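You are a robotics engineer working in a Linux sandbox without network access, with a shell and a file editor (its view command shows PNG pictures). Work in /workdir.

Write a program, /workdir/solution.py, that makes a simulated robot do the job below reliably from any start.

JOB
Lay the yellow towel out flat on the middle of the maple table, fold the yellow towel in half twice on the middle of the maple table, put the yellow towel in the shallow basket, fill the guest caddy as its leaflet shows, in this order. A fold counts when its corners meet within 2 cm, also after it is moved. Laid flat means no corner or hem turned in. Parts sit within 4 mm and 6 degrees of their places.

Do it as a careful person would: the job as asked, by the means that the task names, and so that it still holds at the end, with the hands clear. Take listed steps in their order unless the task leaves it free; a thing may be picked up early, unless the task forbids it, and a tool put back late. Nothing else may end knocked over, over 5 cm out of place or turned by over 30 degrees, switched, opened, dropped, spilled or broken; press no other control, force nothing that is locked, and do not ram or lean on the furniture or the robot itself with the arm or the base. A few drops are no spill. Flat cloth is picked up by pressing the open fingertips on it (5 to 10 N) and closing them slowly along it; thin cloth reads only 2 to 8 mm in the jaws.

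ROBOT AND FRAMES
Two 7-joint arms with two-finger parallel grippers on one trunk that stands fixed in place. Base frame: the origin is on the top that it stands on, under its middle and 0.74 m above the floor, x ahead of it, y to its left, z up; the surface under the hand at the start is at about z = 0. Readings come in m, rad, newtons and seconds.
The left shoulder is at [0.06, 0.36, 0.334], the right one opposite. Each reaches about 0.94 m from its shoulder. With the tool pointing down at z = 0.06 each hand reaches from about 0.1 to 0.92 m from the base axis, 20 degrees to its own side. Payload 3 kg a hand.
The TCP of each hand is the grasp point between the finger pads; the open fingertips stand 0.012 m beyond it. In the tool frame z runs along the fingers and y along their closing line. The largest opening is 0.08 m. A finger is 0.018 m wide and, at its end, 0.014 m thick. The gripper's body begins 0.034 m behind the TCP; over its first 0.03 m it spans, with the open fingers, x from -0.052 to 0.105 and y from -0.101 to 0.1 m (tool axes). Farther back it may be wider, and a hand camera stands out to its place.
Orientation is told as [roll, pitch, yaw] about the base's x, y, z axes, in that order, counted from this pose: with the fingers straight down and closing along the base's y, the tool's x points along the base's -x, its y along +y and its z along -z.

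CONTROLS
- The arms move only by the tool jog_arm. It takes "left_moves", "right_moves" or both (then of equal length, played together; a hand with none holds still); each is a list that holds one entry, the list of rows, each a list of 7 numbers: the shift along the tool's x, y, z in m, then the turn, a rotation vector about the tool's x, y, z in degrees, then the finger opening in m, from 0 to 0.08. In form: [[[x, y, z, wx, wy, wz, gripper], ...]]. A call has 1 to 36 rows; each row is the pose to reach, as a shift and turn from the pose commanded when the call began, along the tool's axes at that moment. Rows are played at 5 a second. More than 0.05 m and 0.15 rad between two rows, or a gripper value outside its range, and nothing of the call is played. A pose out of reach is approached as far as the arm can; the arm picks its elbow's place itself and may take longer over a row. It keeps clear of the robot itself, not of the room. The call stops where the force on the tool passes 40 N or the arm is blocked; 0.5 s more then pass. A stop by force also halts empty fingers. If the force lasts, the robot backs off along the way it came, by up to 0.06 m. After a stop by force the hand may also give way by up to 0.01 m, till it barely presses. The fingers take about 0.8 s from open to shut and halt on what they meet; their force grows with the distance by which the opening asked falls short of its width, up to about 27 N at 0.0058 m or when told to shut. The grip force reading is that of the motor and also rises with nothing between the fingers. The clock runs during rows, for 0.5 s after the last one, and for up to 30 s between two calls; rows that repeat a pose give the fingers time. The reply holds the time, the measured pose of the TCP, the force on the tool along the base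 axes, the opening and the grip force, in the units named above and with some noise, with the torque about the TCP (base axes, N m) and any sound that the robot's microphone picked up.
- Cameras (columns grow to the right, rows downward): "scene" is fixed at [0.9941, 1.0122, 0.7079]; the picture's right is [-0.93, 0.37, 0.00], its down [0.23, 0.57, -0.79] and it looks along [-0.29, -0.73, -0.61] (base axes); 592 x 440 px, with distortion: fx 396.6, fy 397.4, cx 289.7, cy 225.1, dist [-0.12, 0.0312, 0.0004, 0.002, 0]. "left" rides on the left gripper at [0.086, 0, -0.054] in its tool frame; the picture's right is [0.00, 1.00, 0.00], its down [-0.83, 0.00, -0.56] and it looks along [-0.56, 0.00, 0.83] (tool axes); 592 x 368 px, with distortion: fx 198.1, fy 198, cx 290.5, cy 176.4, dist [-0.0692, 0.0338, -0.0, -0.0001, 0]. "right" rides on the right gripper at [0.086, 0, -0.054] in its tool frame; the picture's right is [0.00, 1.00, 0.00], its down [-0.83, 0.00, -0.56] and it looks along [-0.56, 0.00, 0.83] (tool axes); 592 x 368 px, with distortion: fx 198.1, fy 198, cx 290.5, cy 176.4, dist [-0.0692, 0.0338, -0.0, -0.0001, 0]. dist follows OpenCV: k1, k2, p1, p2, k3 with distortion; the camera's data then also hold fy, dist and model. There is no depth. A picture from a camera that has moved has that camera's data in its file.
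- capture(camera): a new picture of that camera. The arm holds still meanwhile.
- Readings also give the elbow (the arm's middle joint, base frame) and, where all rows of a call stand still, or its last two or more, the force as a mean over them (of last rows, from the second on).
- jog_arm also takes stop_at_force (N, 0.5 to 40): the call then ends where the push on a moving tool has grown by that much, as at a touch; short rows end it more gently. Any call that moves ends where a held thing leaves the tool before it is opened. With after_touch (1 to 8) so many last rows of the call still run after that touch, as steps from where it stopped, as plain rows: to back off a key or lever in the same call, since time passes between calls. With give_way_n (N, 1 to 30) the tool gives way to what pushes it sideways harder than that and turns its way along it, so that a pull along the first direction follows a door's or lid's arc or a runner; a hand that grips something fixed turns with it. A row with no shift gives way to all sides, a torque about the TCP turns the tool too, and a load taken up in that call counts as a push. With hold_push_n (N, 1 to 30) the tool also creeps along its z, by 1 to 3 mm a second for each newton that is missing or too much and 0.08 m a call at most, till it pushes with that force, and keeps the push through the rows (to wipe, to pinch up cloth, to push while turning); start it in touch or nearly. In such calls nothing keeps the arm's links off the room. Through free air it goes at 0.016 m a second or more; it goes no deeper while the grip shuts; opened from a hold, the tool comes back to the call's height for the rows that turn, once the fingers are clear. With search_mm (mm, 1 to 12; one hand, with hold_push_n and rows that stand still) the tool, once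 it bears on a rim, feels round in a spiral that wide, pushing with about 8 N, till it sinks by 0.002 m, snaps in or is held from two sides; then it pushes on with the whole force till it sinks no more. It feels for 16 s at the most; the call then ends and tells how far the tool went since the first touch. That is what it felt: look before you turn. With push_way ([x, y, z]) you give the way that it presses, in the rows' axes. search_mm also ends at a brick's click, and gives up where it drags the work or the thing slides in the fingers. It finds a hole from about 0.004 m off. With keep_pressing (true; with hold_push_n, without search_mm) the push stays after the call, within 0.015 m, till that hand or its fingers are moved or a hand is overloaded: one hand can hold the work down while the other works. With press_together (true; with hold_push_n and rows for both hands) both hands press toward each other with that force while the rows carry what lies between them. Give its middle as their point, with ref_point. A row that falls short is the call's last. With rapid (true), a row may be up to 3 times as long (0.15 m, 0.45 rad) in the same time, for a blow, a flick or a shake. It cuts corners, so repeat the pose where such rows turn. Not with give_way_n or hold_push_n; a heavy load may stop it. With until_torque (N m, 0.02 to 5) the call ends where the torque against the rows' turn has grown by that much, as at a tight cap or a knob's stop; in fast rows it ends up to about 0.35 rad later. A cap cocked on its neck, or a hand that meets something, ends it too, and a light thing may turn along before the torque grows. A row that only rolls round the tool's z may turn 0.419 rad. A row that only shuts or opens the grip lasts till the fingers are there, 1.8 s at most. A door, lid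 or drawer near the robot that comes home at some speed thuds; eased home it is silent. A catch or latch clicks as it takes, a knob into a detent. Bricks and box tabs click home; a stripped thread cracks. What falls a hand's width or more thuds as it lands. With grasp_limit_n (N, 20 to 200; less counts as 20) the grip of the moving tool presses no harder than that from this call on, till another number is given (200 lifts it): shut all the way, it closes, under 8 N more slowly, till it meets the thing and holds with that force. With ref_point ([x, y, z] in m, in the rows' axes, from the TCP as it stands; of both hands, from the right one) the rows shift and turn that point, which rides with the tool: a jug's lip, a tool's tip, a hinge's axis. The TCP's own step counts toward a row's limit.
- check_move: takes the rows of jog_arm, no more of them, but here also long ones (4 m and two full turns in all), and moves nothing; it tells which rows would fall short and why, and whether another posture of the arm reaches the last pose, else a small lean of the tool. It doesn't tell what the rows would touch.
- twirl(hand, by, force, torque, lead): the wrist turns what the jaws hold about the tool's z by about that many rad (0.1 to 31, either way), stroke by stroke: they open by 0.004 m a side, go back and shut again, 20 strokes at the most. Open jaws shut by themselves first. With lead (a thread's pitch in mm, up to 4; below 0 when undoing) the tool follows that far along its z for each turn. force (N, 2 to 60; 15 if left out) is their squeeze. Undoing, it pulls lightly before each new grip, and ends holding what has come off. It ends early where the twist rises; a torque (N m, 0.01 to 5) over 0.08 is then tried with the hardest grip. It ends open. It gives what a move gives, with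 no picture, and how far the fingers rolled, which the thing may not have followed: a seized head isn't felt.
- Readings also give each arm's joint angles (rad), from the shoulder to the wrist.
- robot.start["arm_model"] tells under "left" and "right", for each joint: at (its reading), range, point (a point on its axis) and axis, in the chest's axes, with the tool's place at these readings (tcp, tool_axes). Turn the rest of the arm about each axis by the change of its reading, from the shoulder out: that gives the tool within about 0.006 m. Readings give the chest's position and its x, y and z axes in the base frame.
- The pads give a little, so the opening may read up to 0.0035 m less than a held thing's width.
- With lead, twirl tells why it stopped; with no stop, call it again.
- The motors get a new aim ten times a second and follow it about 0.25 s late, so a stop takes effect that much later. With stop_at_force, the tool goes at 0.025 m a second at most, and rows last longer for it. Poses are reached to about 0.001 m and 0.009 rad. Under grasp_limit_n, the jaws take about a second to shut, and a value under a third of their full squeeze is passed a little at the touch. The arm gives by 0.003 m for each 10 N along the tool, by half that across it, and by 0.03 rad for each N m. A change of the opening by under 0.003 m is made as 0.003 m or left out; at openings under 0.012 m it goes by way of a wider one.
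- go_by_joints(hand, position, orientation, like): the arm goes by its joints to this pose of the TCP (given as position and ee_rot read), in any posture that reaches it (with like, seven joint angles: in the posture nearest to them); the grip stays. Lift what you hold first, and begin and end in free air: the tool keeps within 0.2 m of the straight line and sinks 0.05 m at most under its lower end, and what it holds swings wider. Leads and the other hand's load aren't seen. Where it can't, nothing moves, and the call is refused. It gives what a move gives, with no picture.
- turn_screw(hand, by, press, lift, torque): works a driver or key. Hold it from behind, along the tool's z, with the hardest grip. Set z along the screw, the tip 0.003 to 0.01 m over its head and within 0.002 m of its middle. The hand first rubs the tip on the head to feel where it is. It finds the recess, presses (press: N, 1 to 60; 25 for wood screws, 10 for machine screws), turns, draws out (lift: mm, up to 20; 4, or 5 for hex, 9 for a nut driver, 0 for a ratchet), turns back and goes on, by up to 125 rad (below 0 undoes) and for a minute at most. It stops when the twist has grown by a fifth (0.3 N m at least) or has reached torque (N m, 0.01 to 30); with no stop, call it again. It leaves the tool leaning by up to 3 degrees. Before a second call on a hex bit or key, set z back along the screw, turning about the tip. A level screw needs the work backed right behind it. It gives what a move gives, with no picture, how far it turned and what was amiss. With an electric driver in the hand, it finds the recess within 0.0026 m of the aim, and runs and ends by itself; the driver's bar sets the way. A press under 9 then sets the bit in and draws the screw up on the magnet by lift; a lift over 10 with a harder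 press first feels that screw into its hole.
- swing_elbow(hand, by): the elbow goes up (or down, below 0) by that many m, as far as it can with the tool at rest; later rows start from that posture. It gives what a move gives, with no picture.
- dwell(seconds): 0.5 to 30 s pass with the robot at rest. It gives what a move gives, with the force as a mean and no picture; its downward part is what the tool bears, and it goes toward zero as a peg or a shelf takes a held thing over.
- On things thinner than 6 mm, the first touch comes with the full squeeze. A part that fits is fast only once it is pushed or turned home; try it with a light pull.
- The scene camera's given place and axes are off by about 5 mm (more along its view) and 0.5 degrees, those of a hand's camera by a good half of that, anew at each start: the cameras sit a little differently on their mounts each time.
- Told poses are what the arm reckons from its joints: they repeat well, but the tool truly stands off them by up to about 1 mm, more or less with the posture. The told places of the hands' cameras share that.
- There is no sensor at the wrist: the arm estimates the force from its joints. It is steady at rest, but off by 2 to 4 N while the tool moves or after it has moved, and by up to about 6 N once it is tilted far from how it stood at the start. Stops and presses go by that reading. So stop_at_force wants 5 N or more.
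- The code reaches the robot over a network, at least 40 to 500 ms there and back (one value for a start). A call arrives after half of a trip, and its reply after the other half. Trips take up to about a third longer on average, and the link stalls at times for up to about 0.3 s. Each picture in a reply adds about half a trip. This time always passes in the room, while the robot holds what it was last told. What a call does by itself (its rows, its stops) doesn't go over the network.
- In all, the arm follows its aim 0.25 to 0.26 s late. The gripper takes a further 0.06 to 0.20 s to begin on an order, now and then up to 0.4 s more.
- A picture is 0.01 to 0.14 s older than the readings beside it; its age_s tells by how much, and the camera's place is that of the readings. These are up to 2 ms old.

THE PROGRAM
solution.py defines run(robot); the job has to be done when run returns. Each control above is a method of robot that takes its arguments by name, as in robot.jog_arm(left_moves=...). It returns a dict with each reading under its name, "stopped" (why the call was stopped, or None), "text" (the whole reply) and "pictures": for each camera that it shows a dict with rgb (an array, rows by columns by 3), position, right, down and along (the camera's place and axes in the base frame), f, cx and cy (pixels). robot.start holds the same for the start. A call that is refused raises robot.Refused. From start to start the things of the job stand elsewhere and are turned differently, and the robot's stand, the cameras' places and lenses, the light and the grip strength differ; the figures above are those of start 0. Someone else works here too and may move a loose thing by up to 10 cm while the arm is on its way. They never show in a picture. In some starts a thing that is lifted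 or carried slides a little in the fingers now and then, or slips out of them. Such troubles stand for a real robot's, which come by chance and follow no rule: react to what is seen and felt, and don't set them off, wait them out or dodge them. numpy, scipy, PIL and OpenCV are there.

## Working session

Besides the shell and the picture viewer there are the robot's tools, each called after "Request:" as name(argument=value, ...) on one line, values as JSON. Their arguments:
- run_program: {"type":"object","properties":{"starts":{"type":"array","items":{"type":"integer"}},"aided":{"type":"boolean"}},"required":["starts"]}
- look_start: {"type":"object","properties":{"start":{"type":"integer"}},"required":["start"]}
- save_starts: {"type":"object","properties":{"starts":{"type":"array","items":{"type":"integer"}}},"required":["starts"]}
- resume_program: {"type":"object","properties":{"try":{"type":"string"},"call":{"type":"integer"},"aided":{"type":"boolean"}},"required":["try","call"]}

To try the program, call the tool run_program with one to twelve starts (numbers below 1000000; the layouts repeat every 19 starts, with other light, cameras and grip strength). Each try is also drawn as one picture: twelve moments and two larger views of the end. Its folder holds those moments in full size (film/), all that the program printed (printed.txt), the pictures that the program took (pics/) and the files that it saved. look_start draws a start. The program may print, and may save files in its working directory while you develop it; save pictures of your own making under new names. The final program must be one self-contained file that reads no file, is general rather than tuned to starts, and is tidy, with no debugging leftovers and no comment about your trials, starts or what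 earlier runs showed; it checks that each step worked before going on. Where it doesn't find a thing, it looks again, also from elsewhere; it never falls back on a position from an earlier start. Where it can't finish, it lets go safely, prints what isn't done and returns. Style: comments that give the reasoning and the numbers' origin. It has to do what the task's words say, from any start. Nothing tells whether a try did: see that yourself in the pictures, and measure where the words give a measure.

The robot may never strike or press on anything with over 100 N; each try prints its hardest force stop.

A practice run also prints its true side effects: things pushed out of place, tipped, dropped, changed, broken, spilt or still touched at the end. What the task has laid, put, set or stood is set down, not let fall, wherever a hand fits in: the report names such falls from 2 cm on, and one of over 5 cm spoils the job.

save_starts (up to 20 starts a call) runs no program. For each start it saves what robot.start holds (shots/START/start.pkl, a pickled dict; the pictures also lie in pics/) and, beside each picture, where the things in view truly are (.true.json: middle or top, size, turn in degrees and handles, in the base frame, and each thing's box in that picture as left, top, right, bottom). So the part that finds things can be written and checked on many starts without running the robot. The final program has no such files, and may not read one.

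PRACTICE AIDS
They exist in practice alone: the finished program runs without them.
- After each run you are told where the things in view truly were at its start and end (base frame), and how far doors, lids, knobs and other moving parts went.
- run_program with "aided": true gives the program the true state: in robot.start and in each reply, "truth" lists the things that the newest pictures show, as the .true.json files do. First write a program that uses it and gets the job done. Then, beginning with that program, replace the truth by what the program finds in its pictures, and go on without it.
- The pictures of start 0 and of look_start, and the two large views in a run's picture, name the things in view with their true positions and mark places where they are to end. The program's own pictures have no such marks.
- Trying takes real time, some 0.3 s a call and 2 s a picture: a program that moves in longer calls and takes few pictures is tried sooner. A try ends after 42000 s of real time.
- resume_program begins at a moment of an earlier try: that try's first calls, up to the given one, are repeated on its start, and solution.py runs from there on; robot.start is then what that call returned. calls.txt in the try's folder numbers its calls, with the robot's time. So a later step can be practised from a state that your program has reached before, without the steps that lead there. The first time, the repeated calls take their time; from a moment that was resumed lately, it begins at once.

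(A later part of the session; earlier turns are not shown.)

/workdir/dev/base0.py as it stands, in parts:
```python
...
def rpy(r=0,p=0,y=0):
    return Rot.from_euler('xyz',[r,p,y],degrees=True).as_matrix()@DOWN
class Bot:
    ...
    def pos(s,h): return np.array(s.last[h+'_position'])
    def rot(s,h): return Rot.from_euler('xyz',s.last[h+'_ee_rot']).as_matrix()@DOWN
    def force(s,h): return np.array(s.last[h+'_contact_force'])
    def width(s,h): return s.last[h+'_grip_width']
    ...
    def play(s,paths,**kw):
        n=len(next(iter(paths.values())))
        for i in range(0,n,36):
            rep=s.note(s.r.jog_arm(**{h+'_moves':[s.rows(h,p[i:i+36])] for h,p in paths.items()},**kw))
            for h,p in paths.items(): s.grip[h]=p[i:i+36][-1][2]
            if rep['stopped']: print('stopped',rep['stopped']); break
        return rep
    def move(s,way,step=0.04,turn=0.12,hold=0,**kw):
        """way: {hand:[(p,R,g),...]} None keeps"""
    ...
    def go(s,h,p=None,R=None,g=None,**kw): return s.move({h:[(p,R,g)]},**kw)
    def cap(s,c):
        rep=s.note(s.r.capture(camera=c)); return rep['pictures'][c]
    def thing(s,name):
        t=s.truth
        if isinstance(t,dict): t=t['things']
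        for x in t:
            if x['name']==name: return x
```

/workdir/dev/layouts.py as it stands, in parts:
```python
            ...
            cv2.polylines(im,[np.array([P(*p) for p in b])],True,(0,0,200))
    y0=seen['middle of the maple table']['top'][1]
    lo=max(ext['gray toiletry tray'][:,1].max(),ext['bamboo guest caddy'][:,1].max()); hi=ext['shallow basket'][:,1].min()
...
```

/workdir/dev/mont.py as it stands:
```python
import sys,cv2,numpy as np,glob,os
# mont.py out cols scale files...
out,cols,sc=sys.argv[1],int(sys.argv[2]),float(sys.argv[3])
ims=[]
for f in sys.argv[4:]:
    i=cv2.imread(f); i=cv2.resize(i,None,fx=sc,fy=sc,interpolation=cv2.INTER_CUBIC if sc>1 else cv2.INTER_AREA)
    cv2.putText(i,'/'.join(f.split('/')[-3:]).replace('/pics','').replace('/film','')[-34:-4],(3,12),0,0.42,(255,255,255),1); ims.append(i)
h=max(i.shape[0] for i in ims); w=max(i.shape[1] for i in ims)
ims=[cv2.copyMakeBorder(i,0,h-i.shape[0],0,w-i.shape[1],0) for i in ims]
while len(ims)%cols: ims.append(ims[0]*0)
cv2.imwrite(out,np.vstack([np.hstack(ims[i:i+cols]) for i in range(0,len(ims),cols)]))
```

```bash
cd /workdir; cat > dev/vis0.py <<'EOF'
def project(pic,P):
    d=np.asarray(P,float)-np.asarray(pic['position'])
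    z=d@np.asarray(pic['along']); zz=np.maximum(z,1e-3)
    x=d@np.asarray(pic['right'])/zz; y=d@np.asarray(pic['down'])/zz
    k1,k2,p1,p2,k3=pic['dist']; r2=np.minimum(x*x+y*y,6.0)
    k=1+r2*(k1+r2*(k2+r2*k3))
    u=pic['f']*(x*k+2*p1*x*y+p2*(r2+2*x*x))+pic['cx']; v=pic['fy']*(y*k+p1*(r2+2*y*y)+2*p2*x*y)+pic['cy']
    return np.where((z>1e-3)[...,None],np.stack([u,v],-1),-1e4)
def rays(pic,uv):
    K=np.array([[pic['f'],0,pic['cx']],[0,pic['fy'],pic['cy']],[0,0,1]])
    n=cv2.undistortPointsIter(np.asarray(uv,float).reshape(-1,1,2),K,np.array(pic['dist'],float),None,None,(3,40,1e-8)).reshape(-1,2)
    return n[:,:1]*np.asarray(pic['right'])+n[:,1:]*np.asarray(pic['down'])+np.asarray(pic['along'])
def on_plane(pic,uv,z=0.0):
    d=rays(pic,uv); o=np.asarray(pic['position'])
    return o+d*((z-o[2])/d[:,2:])
EOF
cat > dev/util.py <<'EOF'
import json,cv2,numpy as np,glob,os,pickle
exec(open('/workdir/dev/vis0.py').read())
def load(path):
    p=json.load(open(path[:-4]+'.json')); p['rgb']=cv2.imread(path)[...,::-1].copy()
    for k in('position','right','down','along'): p[k]=np.array(p[k])
    return p
def truth(s):
    seen={}
    for c in ['scene','left','right']:
        for t in json.load(open(f'/workdir/shots/{s}/pics/000_{c}.true.json'))['things']: seen[t['name']]=t
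    return seen
def grid(ims,cols):
    h=max(i.shape[0] for i in ims); w=max(i.shape[1] for i in ims)
    ims=[cv2.copyMakeBorder(i,0,h-i.shape[0],0,w-i.shape[1],0) for i in ims]
    while len(ims)%cols: ims.append(ims[0]*0)
    return np.vstack([np.hstack(ims[i:i+cols]) for i in range(0,len(ims),cols)])
EOF
cat > dev/col.py <<'EOF'
from util import *
def samp(p,c,r,z):
    g=np.stack(np.meshgrid(np.linspace(-r,r,25),np.linspace(-r,r,25)),-1).reshape(-1,2)+c
    uv=project(p,np.c_[g,np.full(len(g),z)]).round().astype(int)
    ok=(uv[:,0]>=0)&(uv[:,0]<592)&(uv[:,1]>=0)&(uv[:,1]<230)
    return cv2.GaussianBlur(p['rgb'].astype(np.float32),(0,0),1)[uv[ok,1],uv[ok,0]]
def feat(c):
    l=np.log(c+8); return np.c_[l[:,0]-l[:,1],l[:,1]-l[:,2]]
for s in sorted(map(int,os.listdir('/workdir/shots'))):
    p=load(f'/workdir/shots/{s}/pics/000_left.png'); T=truth(s)
    out=[]
    c=np.array(T['yellow towel']['centre'][:2])
    for nm,cc,r,z in(('towel',c,.045,.04),('table',c+[.15,-.06],.02,0),('basket',np.array(T['shallow basket']['centre'][:2]),.07,.008),('caddy',np.array(T['bamboo guest caddy']['centre'][:2]),.012,.015)):
        a=samp(p,cc,r,z)
        if len(a)<5: out.append(nm+' -'); continue
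        f=feat(a); y=f[:,1]-f[:,0]
        out.append('%s rg %.2f gb %.2f y %.2f..%.2f'%(nm,*np.median(f,0),*np.percentile(y,[5,95])))
    print(s,' | '.join(out))
EOF
cd dev; python3 col.py
```

```text
0 towel rg 0.23 gb 0.97 y 0.37..0.83 | table rg 0.28 gb 0.31 y 0.03..0.05 | basket rg 0.30 gb 0.44 y 0.10..0.19 | caddy rg 0.33 gb 0.53 y -0.04..0.24
1 towel rg 0.34 gb 1.13 y 0.45..0.92 | table rg 0.39 gb 0.49 y 0.09..0.12 | basket rg 0.39 gb 0.60 y 0.18..0.26 | caddy rg 0.44 gb 0.71 y 0.25..0.30
2 towel rg 0.34 gb 1.10 y 0.30..0.93 | table rg 0.37 gb 0.44 y 0.04..0.10 | basket rg 0.37 gb 0.54 y 0.10..0.25 | caddy -
3 towel rg 0.22 gb 0.96 y 0.37..0.84 | table rg 0.27 gb 0.34 y 0.05..0.08 | basket rg 0.32 gb 0.50 y 0.13..0.22 | caddy rg 0.33 gb 0.58 y 0.23..0.27
4 towel rg 0.32 gb 1.10 y 0.41..0.92 | table rg 0.35 gb 0.39 y 0.02..0.06 | basket rg 0.35 gb 0.48 y 0.07..0.18 | caddy rg 0.39 gb 0.64 y 0.21..0.26
5 towel rg 0.25 gb 1.00 y 0.40..0.90 | table rg 0.31 gb 0.34 y 0.01..0.05 | basket rg 0.31 gb 0.47 y 0.11..0.20 | caddy rg 0.37 gb 0.56 y 0.03..0.24
6 towel rg 0.28 gb 1.02 y 0.45..0.87 | table rg 0.27 gb 0.26 y -0.03..0.00 | basket rg 0.30 gb 0.45 y 0.11..0.17 | caddy rg 0.35 gb 0.57 y 0.20..0.24
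7 towel rg 0.26 gb 1.00 y 0.42..0.87 | table rg 0.30 gb 0.33 y 0.02..0.05 | basket rg 0.30 gb 0.48 y 0.13..0.22 | caddy rg 0.36 gb 0.60 y 0.21..0.25
8 towel rg 0.24 gb 1.01 y 0.35..0.89 | table rg 0.29 gb 0.40 y 0.09..0.13 | basket rg 0.29 gb 0.52 y 0.16..0.28 | caddy rg 0.31 gb 0.61 y 0.24..0.33
9 towel rg 0.36 gb 1.13 y 0.41..0.90 | table rg 0.39 gb 0.44 y 0.04..0.07 | basket rg 0.39 gb 0.54 y 0.11..0.21 | caddy rg 0.42 gb 0.65 y 0.20..0.26
10 towel rg 0.22 gb 1.02 y 0.52..0.98 | table rg 0.28 gb 0.45 y 0.16..0.20 | basket rg 0.31 gb 0.58 y 0.24..0.32 | caddy rg 0.34 gb 0.69 y 0.33..0.37
11 towel rg 0.17 gb 0.95 y 0.46..0.93 | table rg 0.22 gb 0.32 y 0.09..0.11 | basket rg 0.25 gb 0.48 y 0.18..0.28 | caddy rg 0.32 gb 0.60 y 0.25..0.31
12 towel rg 0.31 gb 1.11 y 0.43..0.92 | table rg 0.37 gb 0.45 y 0.07..0.10 | basket rg 0.34 gb 0.55 y 0.17..0.25 | caddy rg 0.41 gb 0.69 y 0.25..0.31
13 towel rg 0.28 gb 1.09 y 0.09..1.04 | table rg 0.30 gb 0.38 y 0.05..0.12 | basket rg 0.30 gb 0.54 y 0.18..0.31 | caddy rg 0.37 gb 0.66 y 0.26..0.36
14 towel rg 0.26 gb 1.07 y 0.43..0.91 | table rg 0.33 gb 0.43 y 0.09..0.11 | basket rg 0.32 gb 0.54 y 0.16..0.29 | caddy rg 0.40 gb 0.68 y 0.26..0.31
15 towel rg 0.37 gb 1.15 y 0.09..1.04 | table rg 0.38 gb 0.44 y 0.03..0.09 | basket rg 0.38 gb 0.56 y 0.12..0.27 | caddy rg 0.45 gb 0.73 y 0.24..0.32
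16 towel rg 0.26 gb 0.97 y 0.43..0.85 | table rg 0.29 gb 0.32 y 0.02..0.05 | basket rg 0.33 gb 0.48 y 0.10..0.18 | caddy rg 0.36 gb 0.59 y 0.20..0.25
17 towel rg 0.22 gb 0.97 y 0.34..0.90 | table rg 0.27 gb 0.34 y 0.06..0.08 | basket rg 0.25 gb 0.44 y 0.14..0.24 | caddy rg 0.32 gb 0.58 y 0.23..0.28
18 towel rg 0.24 gb 1.02 y 0.33..0.92 | table rg 0.31 gb 0.42 y 0.09..0.12 | basket rg 0.29 gb 0.53 y 0.19..0.29 | caddy -
119 towel rg 0.17 gb 0.96 y 0.49..1.02 | table rg 0.23 gb 0.42 y 0.17..0.20 | basket rg 0.24 gb 0.50 y 0.21..0.30 | caddy rg 0.27 gb 0.63 y 0.34..0.38
120 towel rg 0.19 gb 0.97 y 0.44..0.89 | table rg 0.23 gb 0.30 y 0.05..0.09 | basket rg 0.23 gb 0.44 y 0.16..0.25 | caddy -
121 towel rg 0.30 gb 1.14 y 0.44..0.99 | table rg 0.34 gb 0.44 y 0.07..0.14 | basket rg 0.33 gb 0.56 y 0.18..0.30 | caddy rg 0.39 gb 0.70 y 0.26..0.36
122 towel rg 0.25 gb 1.00 y 0.42..0.88 | table rg 0.28 gb 0.33 y 0.03..0.06 | basket rg 0.29 gb 0.46 y 0.13..0.21 | caddy rg 0.33 gb 0.58 y 0.21..0.28
123 towel rg 0.24 gb 1.06 y 0.47..0.95 | table rg 0.28 gb 0.39 y 0.09..0.13 | basket rg 0.28 gb 0.51 y 0.18..0.29 | caddy rg 0.36 gb 0.67 y 0.28..0.36
124 towel rg 0.23 gb 0.96 y 0.45..0.85 | table rg 0.25 gb 0.32 y 0.06..0.08 | basket rg 0.30 gb 0.47 y 0.13..0.21 | caddy rg 0.34 gb 0.58 y 0.19..0.26
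125 towel rg 0.33 gb 1.11 y 0.30..0.96 | table rg 0.35 gb 0.43 y 0.06..0.10 | basket rg 0.36 gb 0.57 y 0.16..0.26 | caddy rg 0.40 gb 0.67 y 0.25..0.30
126 towel rg 0.29 gb 0.98 y 0.33..0.84 | table rg 0.32 gb 0.33 y 0.00..0.02 | basket rg 0.34 gb 0.50 y 0.12..0.19 | caddy rg 0.40 gb 0.60 y 0.14..0.24
127 towel rg 0.25 gb 1.00 y 0.41..0.90 | table rg 0.30 gb 0.36 y 0.04..0.07 | basket rg 0.29 gb 0.47 y 0.14..0.22 | caddy rg 0.34 gb 0.58 y 0.22..0.27
128 towel rg 0.22 gb 1.01 y 0.46..1.00 | table rg 0.27 gb 0.35 y 0.06..0.09 | basket rg 0.29 gb 0.49 y 0.16..0.25 | caddy rg 0.33 gb 0.60 y 0.24..0.28
129 towel rg 0.30 gb 1.11 y 0.48..0.94 | table rg 0.35 gb 0.45 y 0.08..0.12 | basket rg 0.33 gb 0.56 y 0.18..0.30 | caddy rg 0.40 gb 0.67 y 0.25..0.33
130 towel rg 0.28 gb 1.11 y 0.45..1.00 | table rg 0.29 gb 0.39 y 0.06..0.13 | basket rg 0.32 gb 0.53 y 0.13..0.30 | caddy rg 0.33 gb 0.58 y 0.25..0.27
131 towel rg 0.18 gb 1.01 y 0.36..0.97 | table rg 0.21 gb 0.34 y 0.11..0.15 | basket rg 0.22 gb 0.47 y 0.19..0.31 | caddy rg 0.26 gb 0.57 y 0.28..0.34
132 towel rg 0.29 gb 1.03 y 0.25..0.95 | table rg 0.30 gb 0.37 y 0.06..0.09 | basket rg 0.31 gb 0.49 y 0.14..0.22 | caddy rg 0.37 gb 0.63 y 0.23..0.32
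133 towel rg 0.32 gb 1.10 y 0.38..1.00 | table rg 0.33 gb 0.37 y 0.01..0.08 | basket rg 0.33 gb 0.54 y 0.16..0.28 | caddy rg 0.42 gb 0.69 y 0.22..0.34
134 towel rg 0.30 gb 1.09 y 0.52..0.93 | table rg 0.33 gb 0.42 y 0.09..0.10 | basket rg 0.35 gb 0.57 y 0.18..0.25 | caddy rg 0.40 gb 0.66 y 0.24..0.30
135 towel rg 0.26 gb 1.03 y 0.47..0.87 | table rg 0.29 gb 0.38 y 0.08..0.10 | basket rg 0.35 gb 0.56 y 0.17..0.25 | caddy rg 0.38 gb 0.65 y 0.07..0.31
136 towel rg 0.30 gb 1.02 y 0.32..0.87 | table rg 0.36 gb 0.40 y 0.02..0.06 | basket rg 0.36 gb 0.52 y 0.12..0.21 | caddy rg 0.39 gb 0.63 y 0.18..0.25
137 towel rg 0.35 gb 1.07 y 0.38..0.87 | table rg 0.39 gb 0.42 y 0.02..0.05 | basket rg 0.39 gb 0.55 y 0.12..0.20 | caddy rg 0.45 gb 0.67 y 0.18..0.26
138 towel rg 0.36 gb 1.12 y 0.41..0.90 | table rg 0.38 gb 0.44 y 0.04..0.07 | basket rg 0.40 gb 0.57 y 0.12..0.22 | caddy rg 0.45 gb 0.70 y 0.20..0.28
```

```bash
cd /workdir/dev; cat > ortho.py <<'EOF'
from util import *
tiles=[]
for s in [0,1,2,3,4,5,7,9,10,14,15,16]:
    p=load(f'/workdir/shots/{s}/pics/000_scene.png'); T=truth(s); y0=T['middle of the maple table']['top'][1]
    S=330
    X,Y=np.meshgrid(np.arange(-0.15,0.85,1/S),np.arange(y0-0.8,y0+1.0,1/S),indexing='ij')
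    uv=project(p,np.stack([X,Y,X*0+0.0],-1)).astype(np.float32)
    im=cv2.remap(p['rgb'][...,::-1].copy(),uv[...,0],uv[...,1],cv2.INTER_LINEAR)
    im=(255*(im/255.)**0.75).astype(np.uint8)
    for y in np.arange(-0.8,1.0,0.1): cv2.line(im,(int((y+.8)*S),0),(int((y+.8)*S),330),(255,255,255) if abs(y)<.01 else (120,120,120),1)
    for x in (0,.2,.4,.6,.74): cv2.line(im,(0,int((x+.15)*S)),(600,int((x+.15)*S)),(120,120,120),1)
    cv2.putText(im,str(s),(3,15),0,.6,(255,255,255),2); tiles.append(im)
cv2.imwrite('/workdir/v/a.png',grid(tiles,3))
EOF
python3 ortho.py
```

```text
(no output)
```

View /workdir/v/a.png

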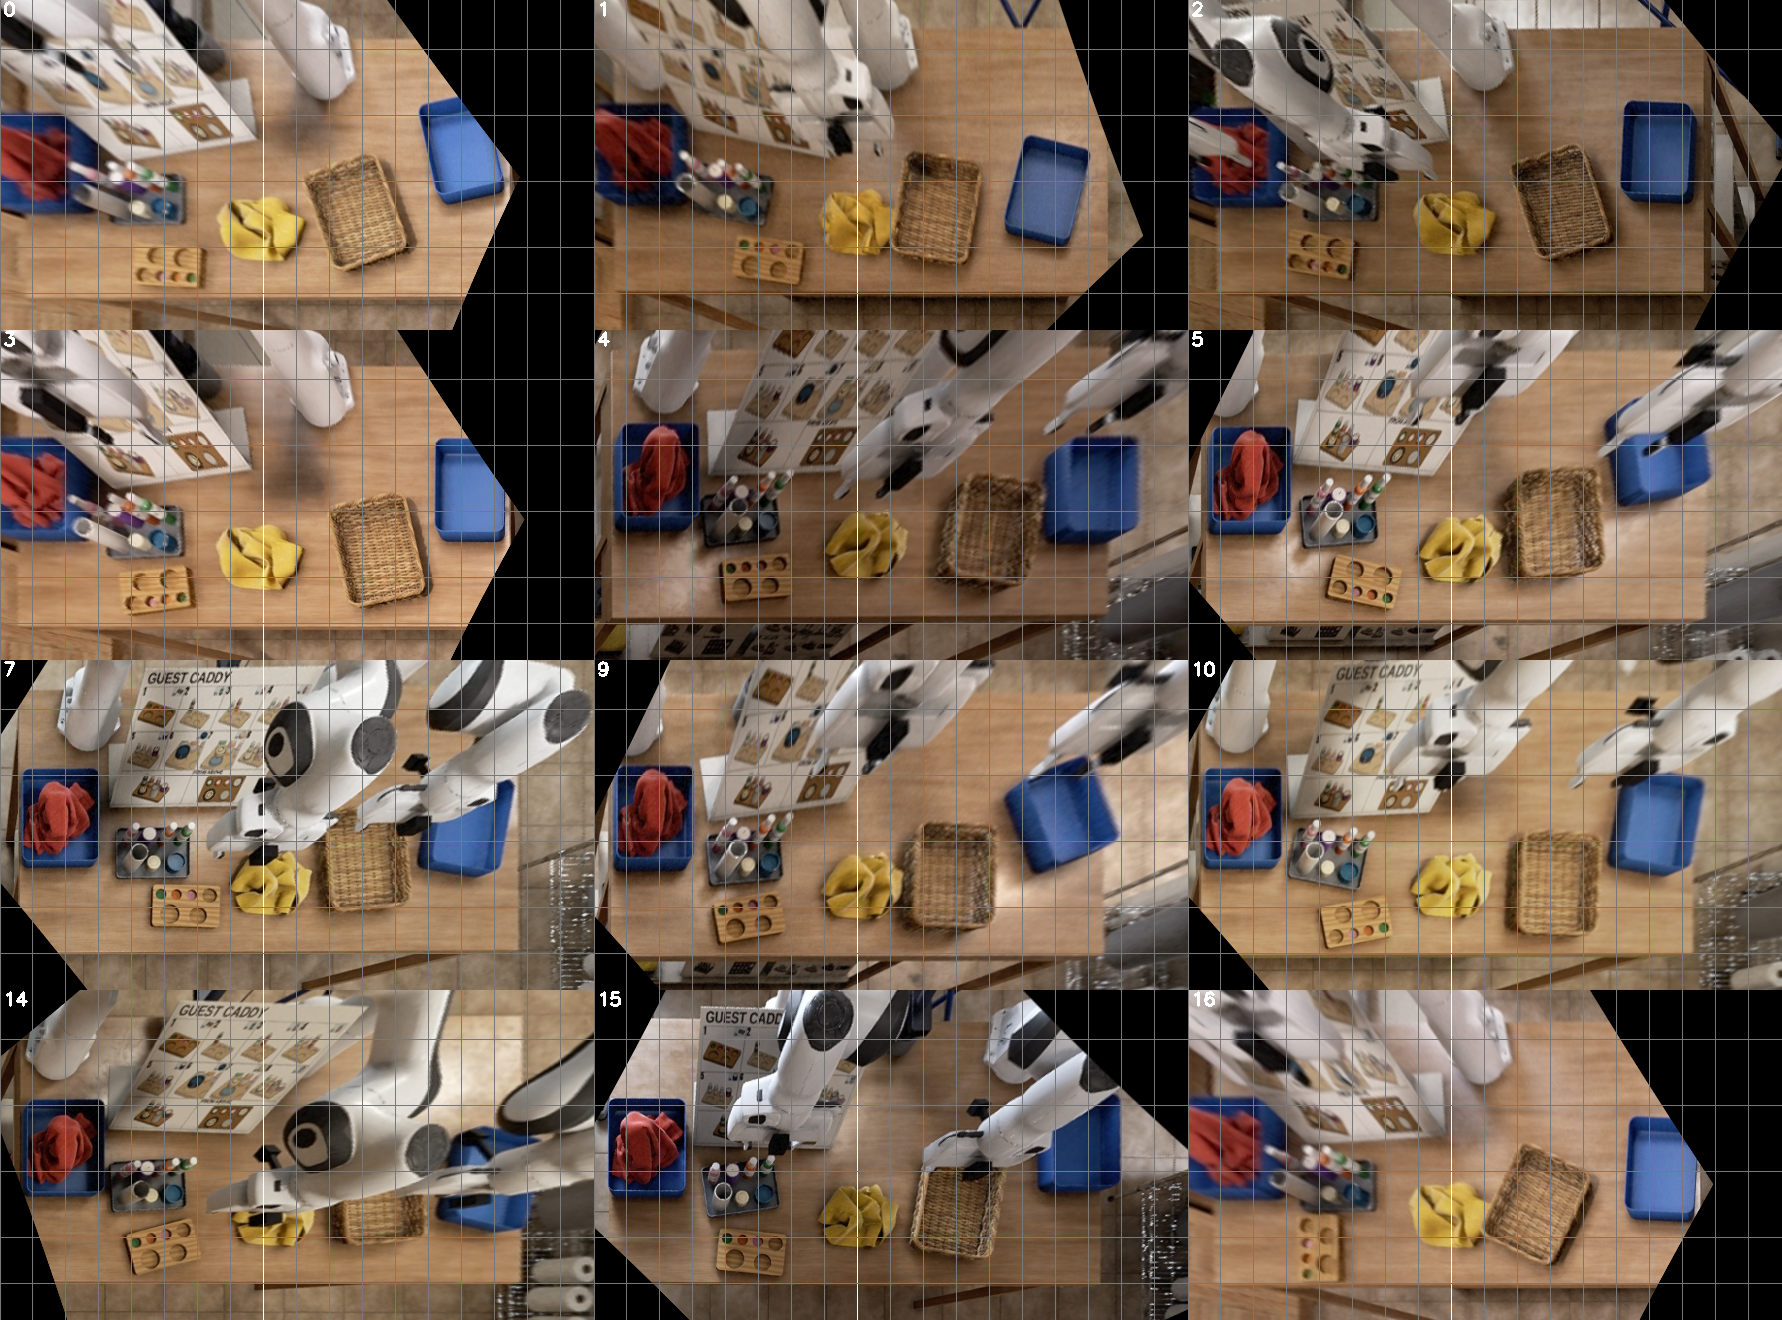

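```bash
cd /workdir; cat > dev/cl0.py <<'EOF'
SH={'left':np.array([0.06,0.36,0.334]),'right':np.array([0.06,-0.36,0.334])}
def leaned(h,p,R,limit=0.695):
    p=np.array(p,float); d=p-SH[h]; d[2]=0; d/=np.linalg.norm(d); ax=np.cross(d,[0,0,1])
    for th in range(0,80,2):
        Q=Rot.from_rotvec(ax*np.radians(th)).as_matrix()@R
        z=Q[:,2]; w=p-0.207*z; v=w-SH[h]; u=v-z*(v@z); u/=np.linalg.norm(u)
        if np.linalg.norm(v-0.088*u)<limit: break
    return Q
def W(h,p,yaw=0,g=None): return (np.array(p,float),leaned(h,p,rpy(0,0,yaw)),g)
def tw(b,tag=''):
    t=b.thing('yellow towel')
    print(tag,'t=%.1f'%b.last['time'],'wall %.0f'%(time.time()-T0),t and (t['own_corners'],t['lies_open'],t['top_z']),'w',b.width('left'),b.width('right'),'F',b.force('left'),b.force('right'),flush=True)
def yellow(rgb):
    l=np.log(cv2.GaussianBlur(rgb.astype(np.float32),(0,0),0.8)+8)
    return 2*l[...,1]-l[...,0]-l[...,2]
def towel_map(pic,z=0.004,res=0.002):
    X,Y=np.meshgrid(np.arange(0.2,0.8,res),np.arange(-0.5,0.8,res),indexing='ij')
    uv=project(pic,np.stack([X,Y,X*0+z],-1)).astype(np.float32)
    m=(cv2.remap(yellow(pic['rgb']),uv[...,0],uv[...,1],cv2.INTER_LINEAR)>0.42).astype(np.uint8)
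    m=cv2.morphologyEx(m,cv2.MORPH_OPEN,np.ones((2,2)))
    n,lab,st,_=cv2.connectedComponentsWithStats(m)
    m=lab==1+np.argmax(st[1:,4])
    return np.c_[X[m],Y[m]]
def view_pose(h,xy,height,yaw=0,tilt=20):
    R=Rot.from_euler('z',yaw,degrees=True).as_matrix()@rpy(0,tilt,0)
    return (np.array([xy[0],xy[1],height])-R@np.array([0.086,0,-0.054]),R,0.08)
def pinch(b,spots,opening=0.04,push=7,z0=0.03):
    """spots: {hand:(xy,yaw)}"""
    b.move({h:[W(h,[*xy,0.09],yaw,opening),W(h,[*xy,z0],yaw,opening)] for h,(xy,yaw) in spots.items()})
    b.move({h:[(np.r_[xy,0.019],None,None)] for h,(xy,yaw) in spots.items()},step=0.006)
    print('  before press',[ (b.pos(h),b.force(h)) for h in spots])
    paths={h:[(b.pos(h),b.rot(h),opening)]*5 for h in spots}
    rep=b.play(paths,hold_push_n=push)
    print('  pressed',[ (b.pos(h),b.force(h)) for h in spots],rep['text'][:200].split('time')[0])
    n=8
    paths={h:[(b.pos(h),b.rot(h),opening*(1-(i+1)/n)) for i in range(n)]+[(b.pos(h),b.rot(h),0)]*2 for h in spots}
    b.play(paths,hold_push_n=push)
    print('  closed',[ (b.pos(h),b.force(h),b.width(h)) for h in spots])
def tip_of(pts,d):
    s=pts@d; tip=pts[s>s.max()-0.003].mean(0)
    for _ in range(2):
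        near=pts[np.linalg.norm(pts-tip,axis=1)<0.05]; inward=near.mean(0)-tip; inward/=np.linalg.norm(inward)
        s=near@-inward; tip=near[s>s.max()-0.002].mean(0)
    return tip,inward
def yaw_across(inward,near=0):
    a=np.degrees(np.arctan2(inward[1],inward[0]))
    return (a-near+90)%180-90+near
EOF
cat > dev/e3.py <<'EOF'
def run(robot):
    global T0; T0=time.time()
    b=Bot(robot)
    yc=b.thing('middle of the maple table')['top'][1]-0.015; xc=0.53
    c=np.array(b.thing('yellow towel')['centre'])
    b.move({'left':[W('left',[c[0],c[1],0.12],0,0.08)],'right':[W('right',[0.5,yc-0.4,0.3],0,0.08)]})
    b.go('left',[c[0],c[1],0.045],step=0.025); b.go('left',g=0.0); tw(b,'grab')
    b.move({'left':[W('left',[xc,yc-0.05,0.3]),W('left',[xc,yc-0.1,0.48])]}); b.cap('scene'); tw(b,'hang')
    b.move({'left':[W('left',[xc,yc-0.1,0.40]),W('left',[xc,yc+0.17,0.10])]},step=0.03); b.go('left',g=0.08)
    b.move({'left':[W('left',[xc,yc+0.17,0.2]),view_pose('left',[xc,yc],0.33)]})
    pts=towel_map(b.cap('left')); tw(b,'laid')
    tip,inw=tip_of(pts,np.array([0,-1.0])); print('tip',tip,inw)
    pinch(b,{'left':(tip+0.03*inw,yaw_across(inw,-60))}); b.cap('left'); tw(b,'pinched')
    b.move({'left':[W('left',[xc,yc-0.05,0.25],-45),W('left',[xc,yc-0.1,0.54],-45)]}); b.cap('scene'); tw(b,'hang2')
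    b.move({'left':[W('left',[xc,yc-0.1,0.47],-45),W('left',[xc,yc+0.22,0.2],-45)]},step=0.03)
    b.move({'right':[view_pose('right',[xc,yc-0.1],0.28)]})
    pts=towel_map(b.cap('right')); tw(b,'laid2')
    tip,inw=tip_of(pts,np.array([0,-1.0])); print('tip',tip,inw)
    pinch(b,{'right':(tip+0.03*inw,yaw_across(inw,60))}); b.cap('right'); tw(b,'pinched2')
    b.move({'left':[W('left',[xc,yc+0.21,0.25],-45),W('left',[0.45,yc+0.21,0.32],-45)],'right':[W('right',[xc,yc-0.15,0.15],60),W('right',[0.45,yc-0.21,0.32],60)]}); b.cap('scene'); tw(b,'W')
    b.move({'left':[W('left',[0.45,yc+0.21,0.22],-45),W('left',[0.62,yc+0.21,0.10],-45)],'right':[W('right',[0.45,yc-0.21,0.22],60),W('right',[0.62,yc-0.21,0.10],60)]},step=0.025); b.cap('scene'); tw(b,'W laid')
    b.go('right',[0.62,yc-0.17,0.04]); b.go('right',g=0.08)
    b.move({'right':[W('right',[0.6,yc-0.17,0.15],45),view_pose('right',[0.52,yc-0.08],0.3)]})
    b.cap('right'); tw(b,'W seen')
EOF
cat dev/base0.py dev/vis0.py dev/cl0.py dev/e3.py > solution.py
```

```text
(no output)
```

Request:
run_program(starts=[11,18], aided=true)

```text
start 11: the program ran to its end; ended at 72 s after 32 calls; force stops 0; side effects: fingertip towel is still touched; picture: runs/005_start11/film.png
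truly, at the start (base frame, m): yellow towel middle [0.537, 0.279, 0.022], its own corners [[0.521, 0.218, 0.003], [0.447, 0.337, 0.004], [0.51, 0.342, 0.041], [0.593, 0.185, 0.003]], 29% lying open; middle of the maple table top [0.46, 0.28, 0.0], turned 90.0 degrees; towel basket top [0.489, 0.637, 0.008], turned 93.0 degrees; bamboo guest caddy middle [0.644, -0.125, 0.008], turned 87.0 degrees; mini shampoo middle [0.403, -0.013, 0.043], turned 95.0 degrees; mini lotion middle [0.418, -0.168, 0.043], turned 95.0 degrees; mini body wash middle [0.408, -0.062, 0.043], turned 95.0 degrees; votive candle middle [0.413, -0.115, 0.025], turned 95.0 degrees; round guest dish middle [0.474, -0.02, 0.015], turned 95.0 degrees; guest cup middle [0.486, -0.149, 0.039], turned 95.0 degrees; round guest soap middle [0.482, -0.086, 0.015], turned 95.0 degrees; gray toiletry tray middle [0.447, -0.087, 0.007], turned 95.0 degrees; shallow basket middle [0.489, 0.637, 0.023], turned 93.0 degrees
truly, at the end (base frame, m): yellow towel middle [0.612, 0.305, 0.021], its own corners [[0.649, 0.471, 0.098], [0.573, 0.177, 0.003], [0.644, 0.065, 0.007], [0.467, 0.387, 0.009]], 39% lying open; middle of the maple table top [0.46, 0.28, 0.0], turned 90.0 degrees; towel basket top [0.489, 0.637, 0.008], turned 93.0 degrees; bamboo guest caddy middle [0.644, -0.125, 0.008], turned 87.0 degrees; mini shampoo middle [0.403, -0.013, 0.043], turned 95.0 degrees; mini lotion middle [0.418, -0.168, 0.043], turned 95.0 degrees; mini body wash middle [0.408, -0.062, 0.043], turned 95.0 degrees; votive candle middle [0.413, -0.115, 0.025], turned 95.0 degrees; round guest dish middle [0.474, -0.02, 0.015], turned 95.0 degrees; guest cup middle [0.486, -0.149, 0.039], turned 95.0 degrees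; round guest soap middle [0.482, -0.086, 0.015], turned 95.0 degrees; shallow basket middle [0.489, 0.637, 0.023], turned 93.0 degrees; gray toiletry tray middle [0.447, -0.087, 0.007], turned 95.0 degrees; guest caddy leaflet middle [0.215, 0.01, 0.133], turned 98.0 degrees
grab t=10.4 wall 63 ([[0.519, 0.221, 0.003], [0.445, 0.339, 0.003], [0.512, 0.335, 0.039], [0.594, 0.185, 0.003]], 0.28, 0.057) w 0.0081 0.0799 F [-0.1  0.9  3.4] [ 2.3 -1.2 -0.4]
hang t=13.6 wall 104 ([[0.525, 0.094, 0.284], [0.473, 0.173, 0.273], [0.517, 0.189, 0.272], [0.561, 0.118, 0.34]], 0.16, 0.488) w 0.0081 0.0799 F [ 1.5  0.4 -0.2] [ 2.2 -0.5 -0.8]
laid t=22.0 wall 182 ([[0.521, 0.273, 0.012], [0.481, 0.345, 0.003], [0.517, 0.366, 0.003], [0.55, 0.335, 0.009]], 0.23, 0.079) w 0.0799 0.0799 F [-1.1  0.5  1.2] [ 0.4 -1.   0.1]
tip [0.5183 0.2767] [-0.2735  0.9619]
  before press [(array([0.5094, 0.3057, 0.0202]), array([-1.3,  1.2,  1.3]))]
  pressed [(array([0.5095, 0.3058, 0.0168]), array([-1.3,  1.3,  5. ]))] 
  closed [(array([0.5108, 0.3054, 0.0162]), array([0.6, 2.9, 7.4]), 0.0041)]
pinched t=32.9 wall 270 ([[0.532, 0.291, 0.016], [0.487, 0.347, 0.003], [0.515, 0.366, 0.003], [0.538, 0.328, 0.009]], 0.22, 0.079) w 0.0041 0.0799 F [0.6 2.9 7.4] [ 1.  -1.1  0.5]
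hang2 t=36.7 wall 314 ([[0.557, 0.159, 0.534], [0.567, 0.17, 0.167], [0.481, 0.187, 0.086], [0.55, 0.137, 0.305]], 0.12, 0.536) w 0.0037 0.0799 F [ 0.6  1.8 -0.1] [ 1.2 -1.2  0.4]
laid2 t=44.0 wall 392 ([[0.561, 0.48, 0.196], [0.581, 0.347, 0.017], [0.479, 0.205, 0.01], [0.577, 0.466, 0.003]], 0.34, 0.197) w 0.0037 0.0799 F [0.6 0.  0.9] [ 0.9 -1.5  0.2]
tip [0.4813 0.2067] [-0.5283  0.8491]
  before press [(array([0.4653, 0.2328, 0.0198]), array([ 2.4, -0.6,  2.3]))]
  pressed [(array([0.4651, 0.2331, 0.0181]), array([ 0.7, -1.9,  4.8]))] 
  closed [(array([0.4654, 0.2332, 0.0177]), array([ 0.6, -0.9,  7. ]), 0.0052)]
pinched2 t=57.8 wall 532 ([[0.561, 0.479, 0.196], [0.582, 0.344, 0.017], [0.478, 0.212, 0.018], [0.578, 0.466, 0.003]], 0.32, 0.197) w 0.0037 0.0052 F [ 0.7 -0.1  1. ] [ 0.6 -0.9  7. ]
W t=61.6 wall 573 ([[0.478, 0.469, 0.318], [0.478, 0.157, 0.18], [0.431, 0.033, 0.315], [0.457, 0.378, 0.113]], 0.15, 0.321) w 0.0037 0.0052 F [0.1 0.2 0. ] [ 0.   1.2 -0.4]
W laid t=65.1 wall 617 ([[0.65, 0.47, 0.097], [0.577, 0.148, 0.003], [0.603, 0.031, 0.097], [0.475, 0.364, 0.009]], 0.3, 0.104) w 0.0037 0.0052 F [ 0.  -1.4  0.7] [-0.2  1.7 -0.7]
W seen t=71.6 wall 678 ([[0.65, 0.471, 0.098], [0.573, 0.177, 0.003], [0.644, 0.065, 0.007], [0.467, 0.387, 0.009]], 0.39, 0.098) w 0.0037 0.0799 F [-0.6 -0.5  0.6] [0.6 0.7 0. ]

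start 18: the program ran to its end; ended at 76 s after 32 calls; force stops 0; side effects: fingertip towel is still touched; picture: runs/005_start18/film.png
truly, at the start (base frame, m): yellow towel middle [0.537, 0.179, 0.022], its own corners [[0.521, 0.118, 0.003], [0.447, 0.237, 0.004], [0.51, 0.242, 0.041], [0.593, 0.085, 0.003]], 29% lying open; middle of the maple table top [0.46, 0.18, 0.0], turned 90.0 degrees; towel basket top [0.511, 0.521, 0.008], turned 78.0 degrees; bamboo guest caddy middle [0.628, -0.178, 0.008], turned -102.0 degrees; mini shampoo middle [0.408, -0.092, 0.043], turned 90.0 degrees; mini lotion middle [0.408, -0.248, 0.043], turned 90.0 degrees; mini body wash middle [0.408, -0.142, 0.043], turned 90.0 degrees; votive candle middle [0.408, -0.195, 0.025], turned 90.0 degrees; round guest dish middle [0.478, -0.106, 0.015], turned 90.0 degrees; guest cup middle [0.478, -0.236, 0.039], turned 90.0 degrees; round guest soap middle [0.48, -0.173, 0.015], turned 90.0 degrees; shallow basket middle [0.511, 0.521, 0.023], turned 78.0 degrees; gray toiletry tray middle [0.445, -0.17, 0.007], turned 90.0 degrees
truly, at the end (base frame, m): yellow towel middle [0.535, 0.41, 0.048], its own corners [[0.639, 0.342, 0.086], [0.458, 0.323, 0.003], [0.6, 0.392, 0.08], [0.55, 0.412, 0.026]], 23% lying open; middle of the maple table top [0.46, 0.18, 0.0], turned 90.0 degrees; bamboo guest caddy middle [0.628, -0.178, 0.008], turned -102.0 degrees; mini shampoo middle [0.408, -0.092, 0.043], turned 90.0 degrees; mini lotion middle [0.408, -0.248, 0.043], turned 90.0 degrees; mini body wash middle [0.408, -0.142, 0.043], turned 90.0 degrees; votive candle middle [0.408, -0.195, 0.025], turned 90.0 degrees; round guest dish middle [0.478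, -0.106, 0.015], turned 90.0 degrees; guest cup middle [0.478, -0.236, 0.039], turned 90.0 degrees; round guest soap middle [0.48, -0.173, 0.015], turned 90.0 degrees; shallow basket middle [0.511, 0.521, 0.023], turned 78.0 degrees; gray toiletry tray middle [0.445, -0.17, 0.007], turned 90.0 degrees; guest caddy leaflet middle [0.194, -0.04, 0.133], turned 89.0 degrees
grab t=7.7 wall 38 ([[0.518, 0.121, 0.003], [0.445, 0.24, 0.003], [0.51, 0.237, 0.039], [0.594, 0.085, 0.003]], 0.29, 0.054) w 0.0067 0.0799 F [ 1.6 -0.2  1.1] [1.5 0.6 0.6]
hang t=10.9 wall 82 ([[0.519, -0.014, 0.3], [0.465, 0.071, 0.278], [0.516, 0.09, 0.272], [0.579, 0.021, 0.342]], 0.17, 0.483) w 0.0067 0.0799 F [ 0.2 -0.1 -0.2] [1.7 0.4 0.6]
laid t=20.6 wall 165 ([[0.539, 0.198, 0.006], [0.458, 0.251, 0.003], [0.512, 0.252, 0.007], [0.571, 0.243, 0.003]], 0.27, 0.084) w 0.0799 0.0799 F [0.8 0.  1.3] [0.7 0.8 0.7]
tip [0.5374 0.2026] [-0.2454  0.9694]
  before press [(array([0.5301, 0.2309, 0.0205]), array([0.6, 2.1, 6. ]))]
  pressed [(array([0.5304, 0.2308, 0.0198]), array([1.6, 1. , 5.9]))] 
  closed [(array([0.53  , 0.2311, 0.0205]), array([ 0.9, -0.9,  6. ]), 0.009)]
pinched t=37.2 wall 330 ([[0.538, 0.2, 0.019], [0.459, 0.253, 0.003], [0.522, 0.257, 0.006], [0.575, 0.242, 0.003]], 0.26, 0.083) w 0.009 0.0799 F [ 0.9 -0.9  6. ] [0.4 0.6 0.6]
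hang2 t=41.5 wall 384 ([[0.547, 0.033, 0.521], [0.516, 0.05, 0.296], [0.509, 0.084, 0.517], [0.543, 0.06, 0.428]], 0.15, 0.554) w 0.0085 0.0799 F [ 0.5  1.  -0.4] [0.4 0.1 0.3]
laid2 t=49.5 wall 477 ([[0.548, 0.352, 0.184], [0.514, 0.306, 0.003], [0.509, 0.402, 0.179], [0.543, 0.382, 0.09]], 0.17, 0.216) w 0.0085 0.0799 F [ 1.  -0.1  0.4] [ 0.4 -1.4  1.6]
tip [0.5112 0.3108] [-0.146   0.9893]
  before press [(array([0.5308, 0.2612, 0.1205]), array([0.7, 0.6, 1.1]))]
  pressed [(array([0.531 , 0.262 , 0.1094]), array([0.5, 0.2, 1.4]))] 
  closed [(array([0.5324, 0.2637, 0.0867]), array([-0.3,  0.7,  0.8]), 0.0)]
pinched2 t=61.4 wall 608 ([[0.548, 0.352, 0.184], [0.514, 0.306, 0.003], [0.509, 0.402, 0.179], [0.543, 0.382, 0.09]], 0.17, 0.216) w 0.0085 0.0 F [ 0.9 -0.1  0.3] [-0.3  0.7  0.8]
W t=65.2 wall 654 ([[0.468, 0.343, 0.304], [0.448, 0.355, 0.076], [0.43, 0.394, 0.299], [0.462, 0.376, 0.208]], 0.14, 0.336) w 0.0085 0.0 F [ 1.6 -0.4 -0.1] [0.  0.7 0.5]
W laid t=69.3 wall 699 ([[0.639, 0.343, 0.086], [0.458, 0.323, 0.003], [0.6, 0.392, 0.08], [0.55, 0.412, 0.026]], 0.23, 0.118) w 0.0085 0.0 F [0.1 0.8 1.1] [0.2 1.  0.6]
W seen t=75.7 wall 779 ([[0.639, 0.342, 0.086], [0.458, 0.323, 0.003], [0.6, 0.392, 0.08], [0.55, 0.412, 0.026]], 0.23, 0.118) w 0.0085 0.0799 F [0.4 0.8 0.6] [ 0.9 -1.4  1.1]
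```

```bash
cd /workdir; P=runs/005_start11/pics; python3 dev/mont.py v/a.png 3 0.9 $(ls $P/*.png | grep -v 000_); cat runs/005_start11/calls.txt | tr '\n' ';'
```

```text
1 2.6 s jog_arm;2 4.8 s jog_arm;3 10.4 s jog_arm;4 13.6 s jog_arm;5 13.7 s capture;6 18.1 s jog_arm;7 19.7 s jog_arm;8 22.0 s jog_arm;9 22.2 s capture;10 25.7 s jog_arm;11 26.8 s jog_arm;12 28.4 s jog_arm;13 32.9 s jog_arm;14 33.0 s capture;15 36.7 s jog_arm;16 36.9 s capture;17 41.1 s jog_arm;18 44.0 s jog_arm;19 44.1 s capture;20 49.7 s jog_arm;21 50.7 s jog_arm;22 52.3 s jog_arm;23 57.8 s jog_arm;24 57.9 s capture;25 61.6 s jog_arm;26 61.8 s capture;27 65.1 s jog_arm;28 65.2 s capture;29 67.1 s jog_arm;30 68.7 s jog_arm;31 71.6 s jog_arm;32 71.7 s capture;
```

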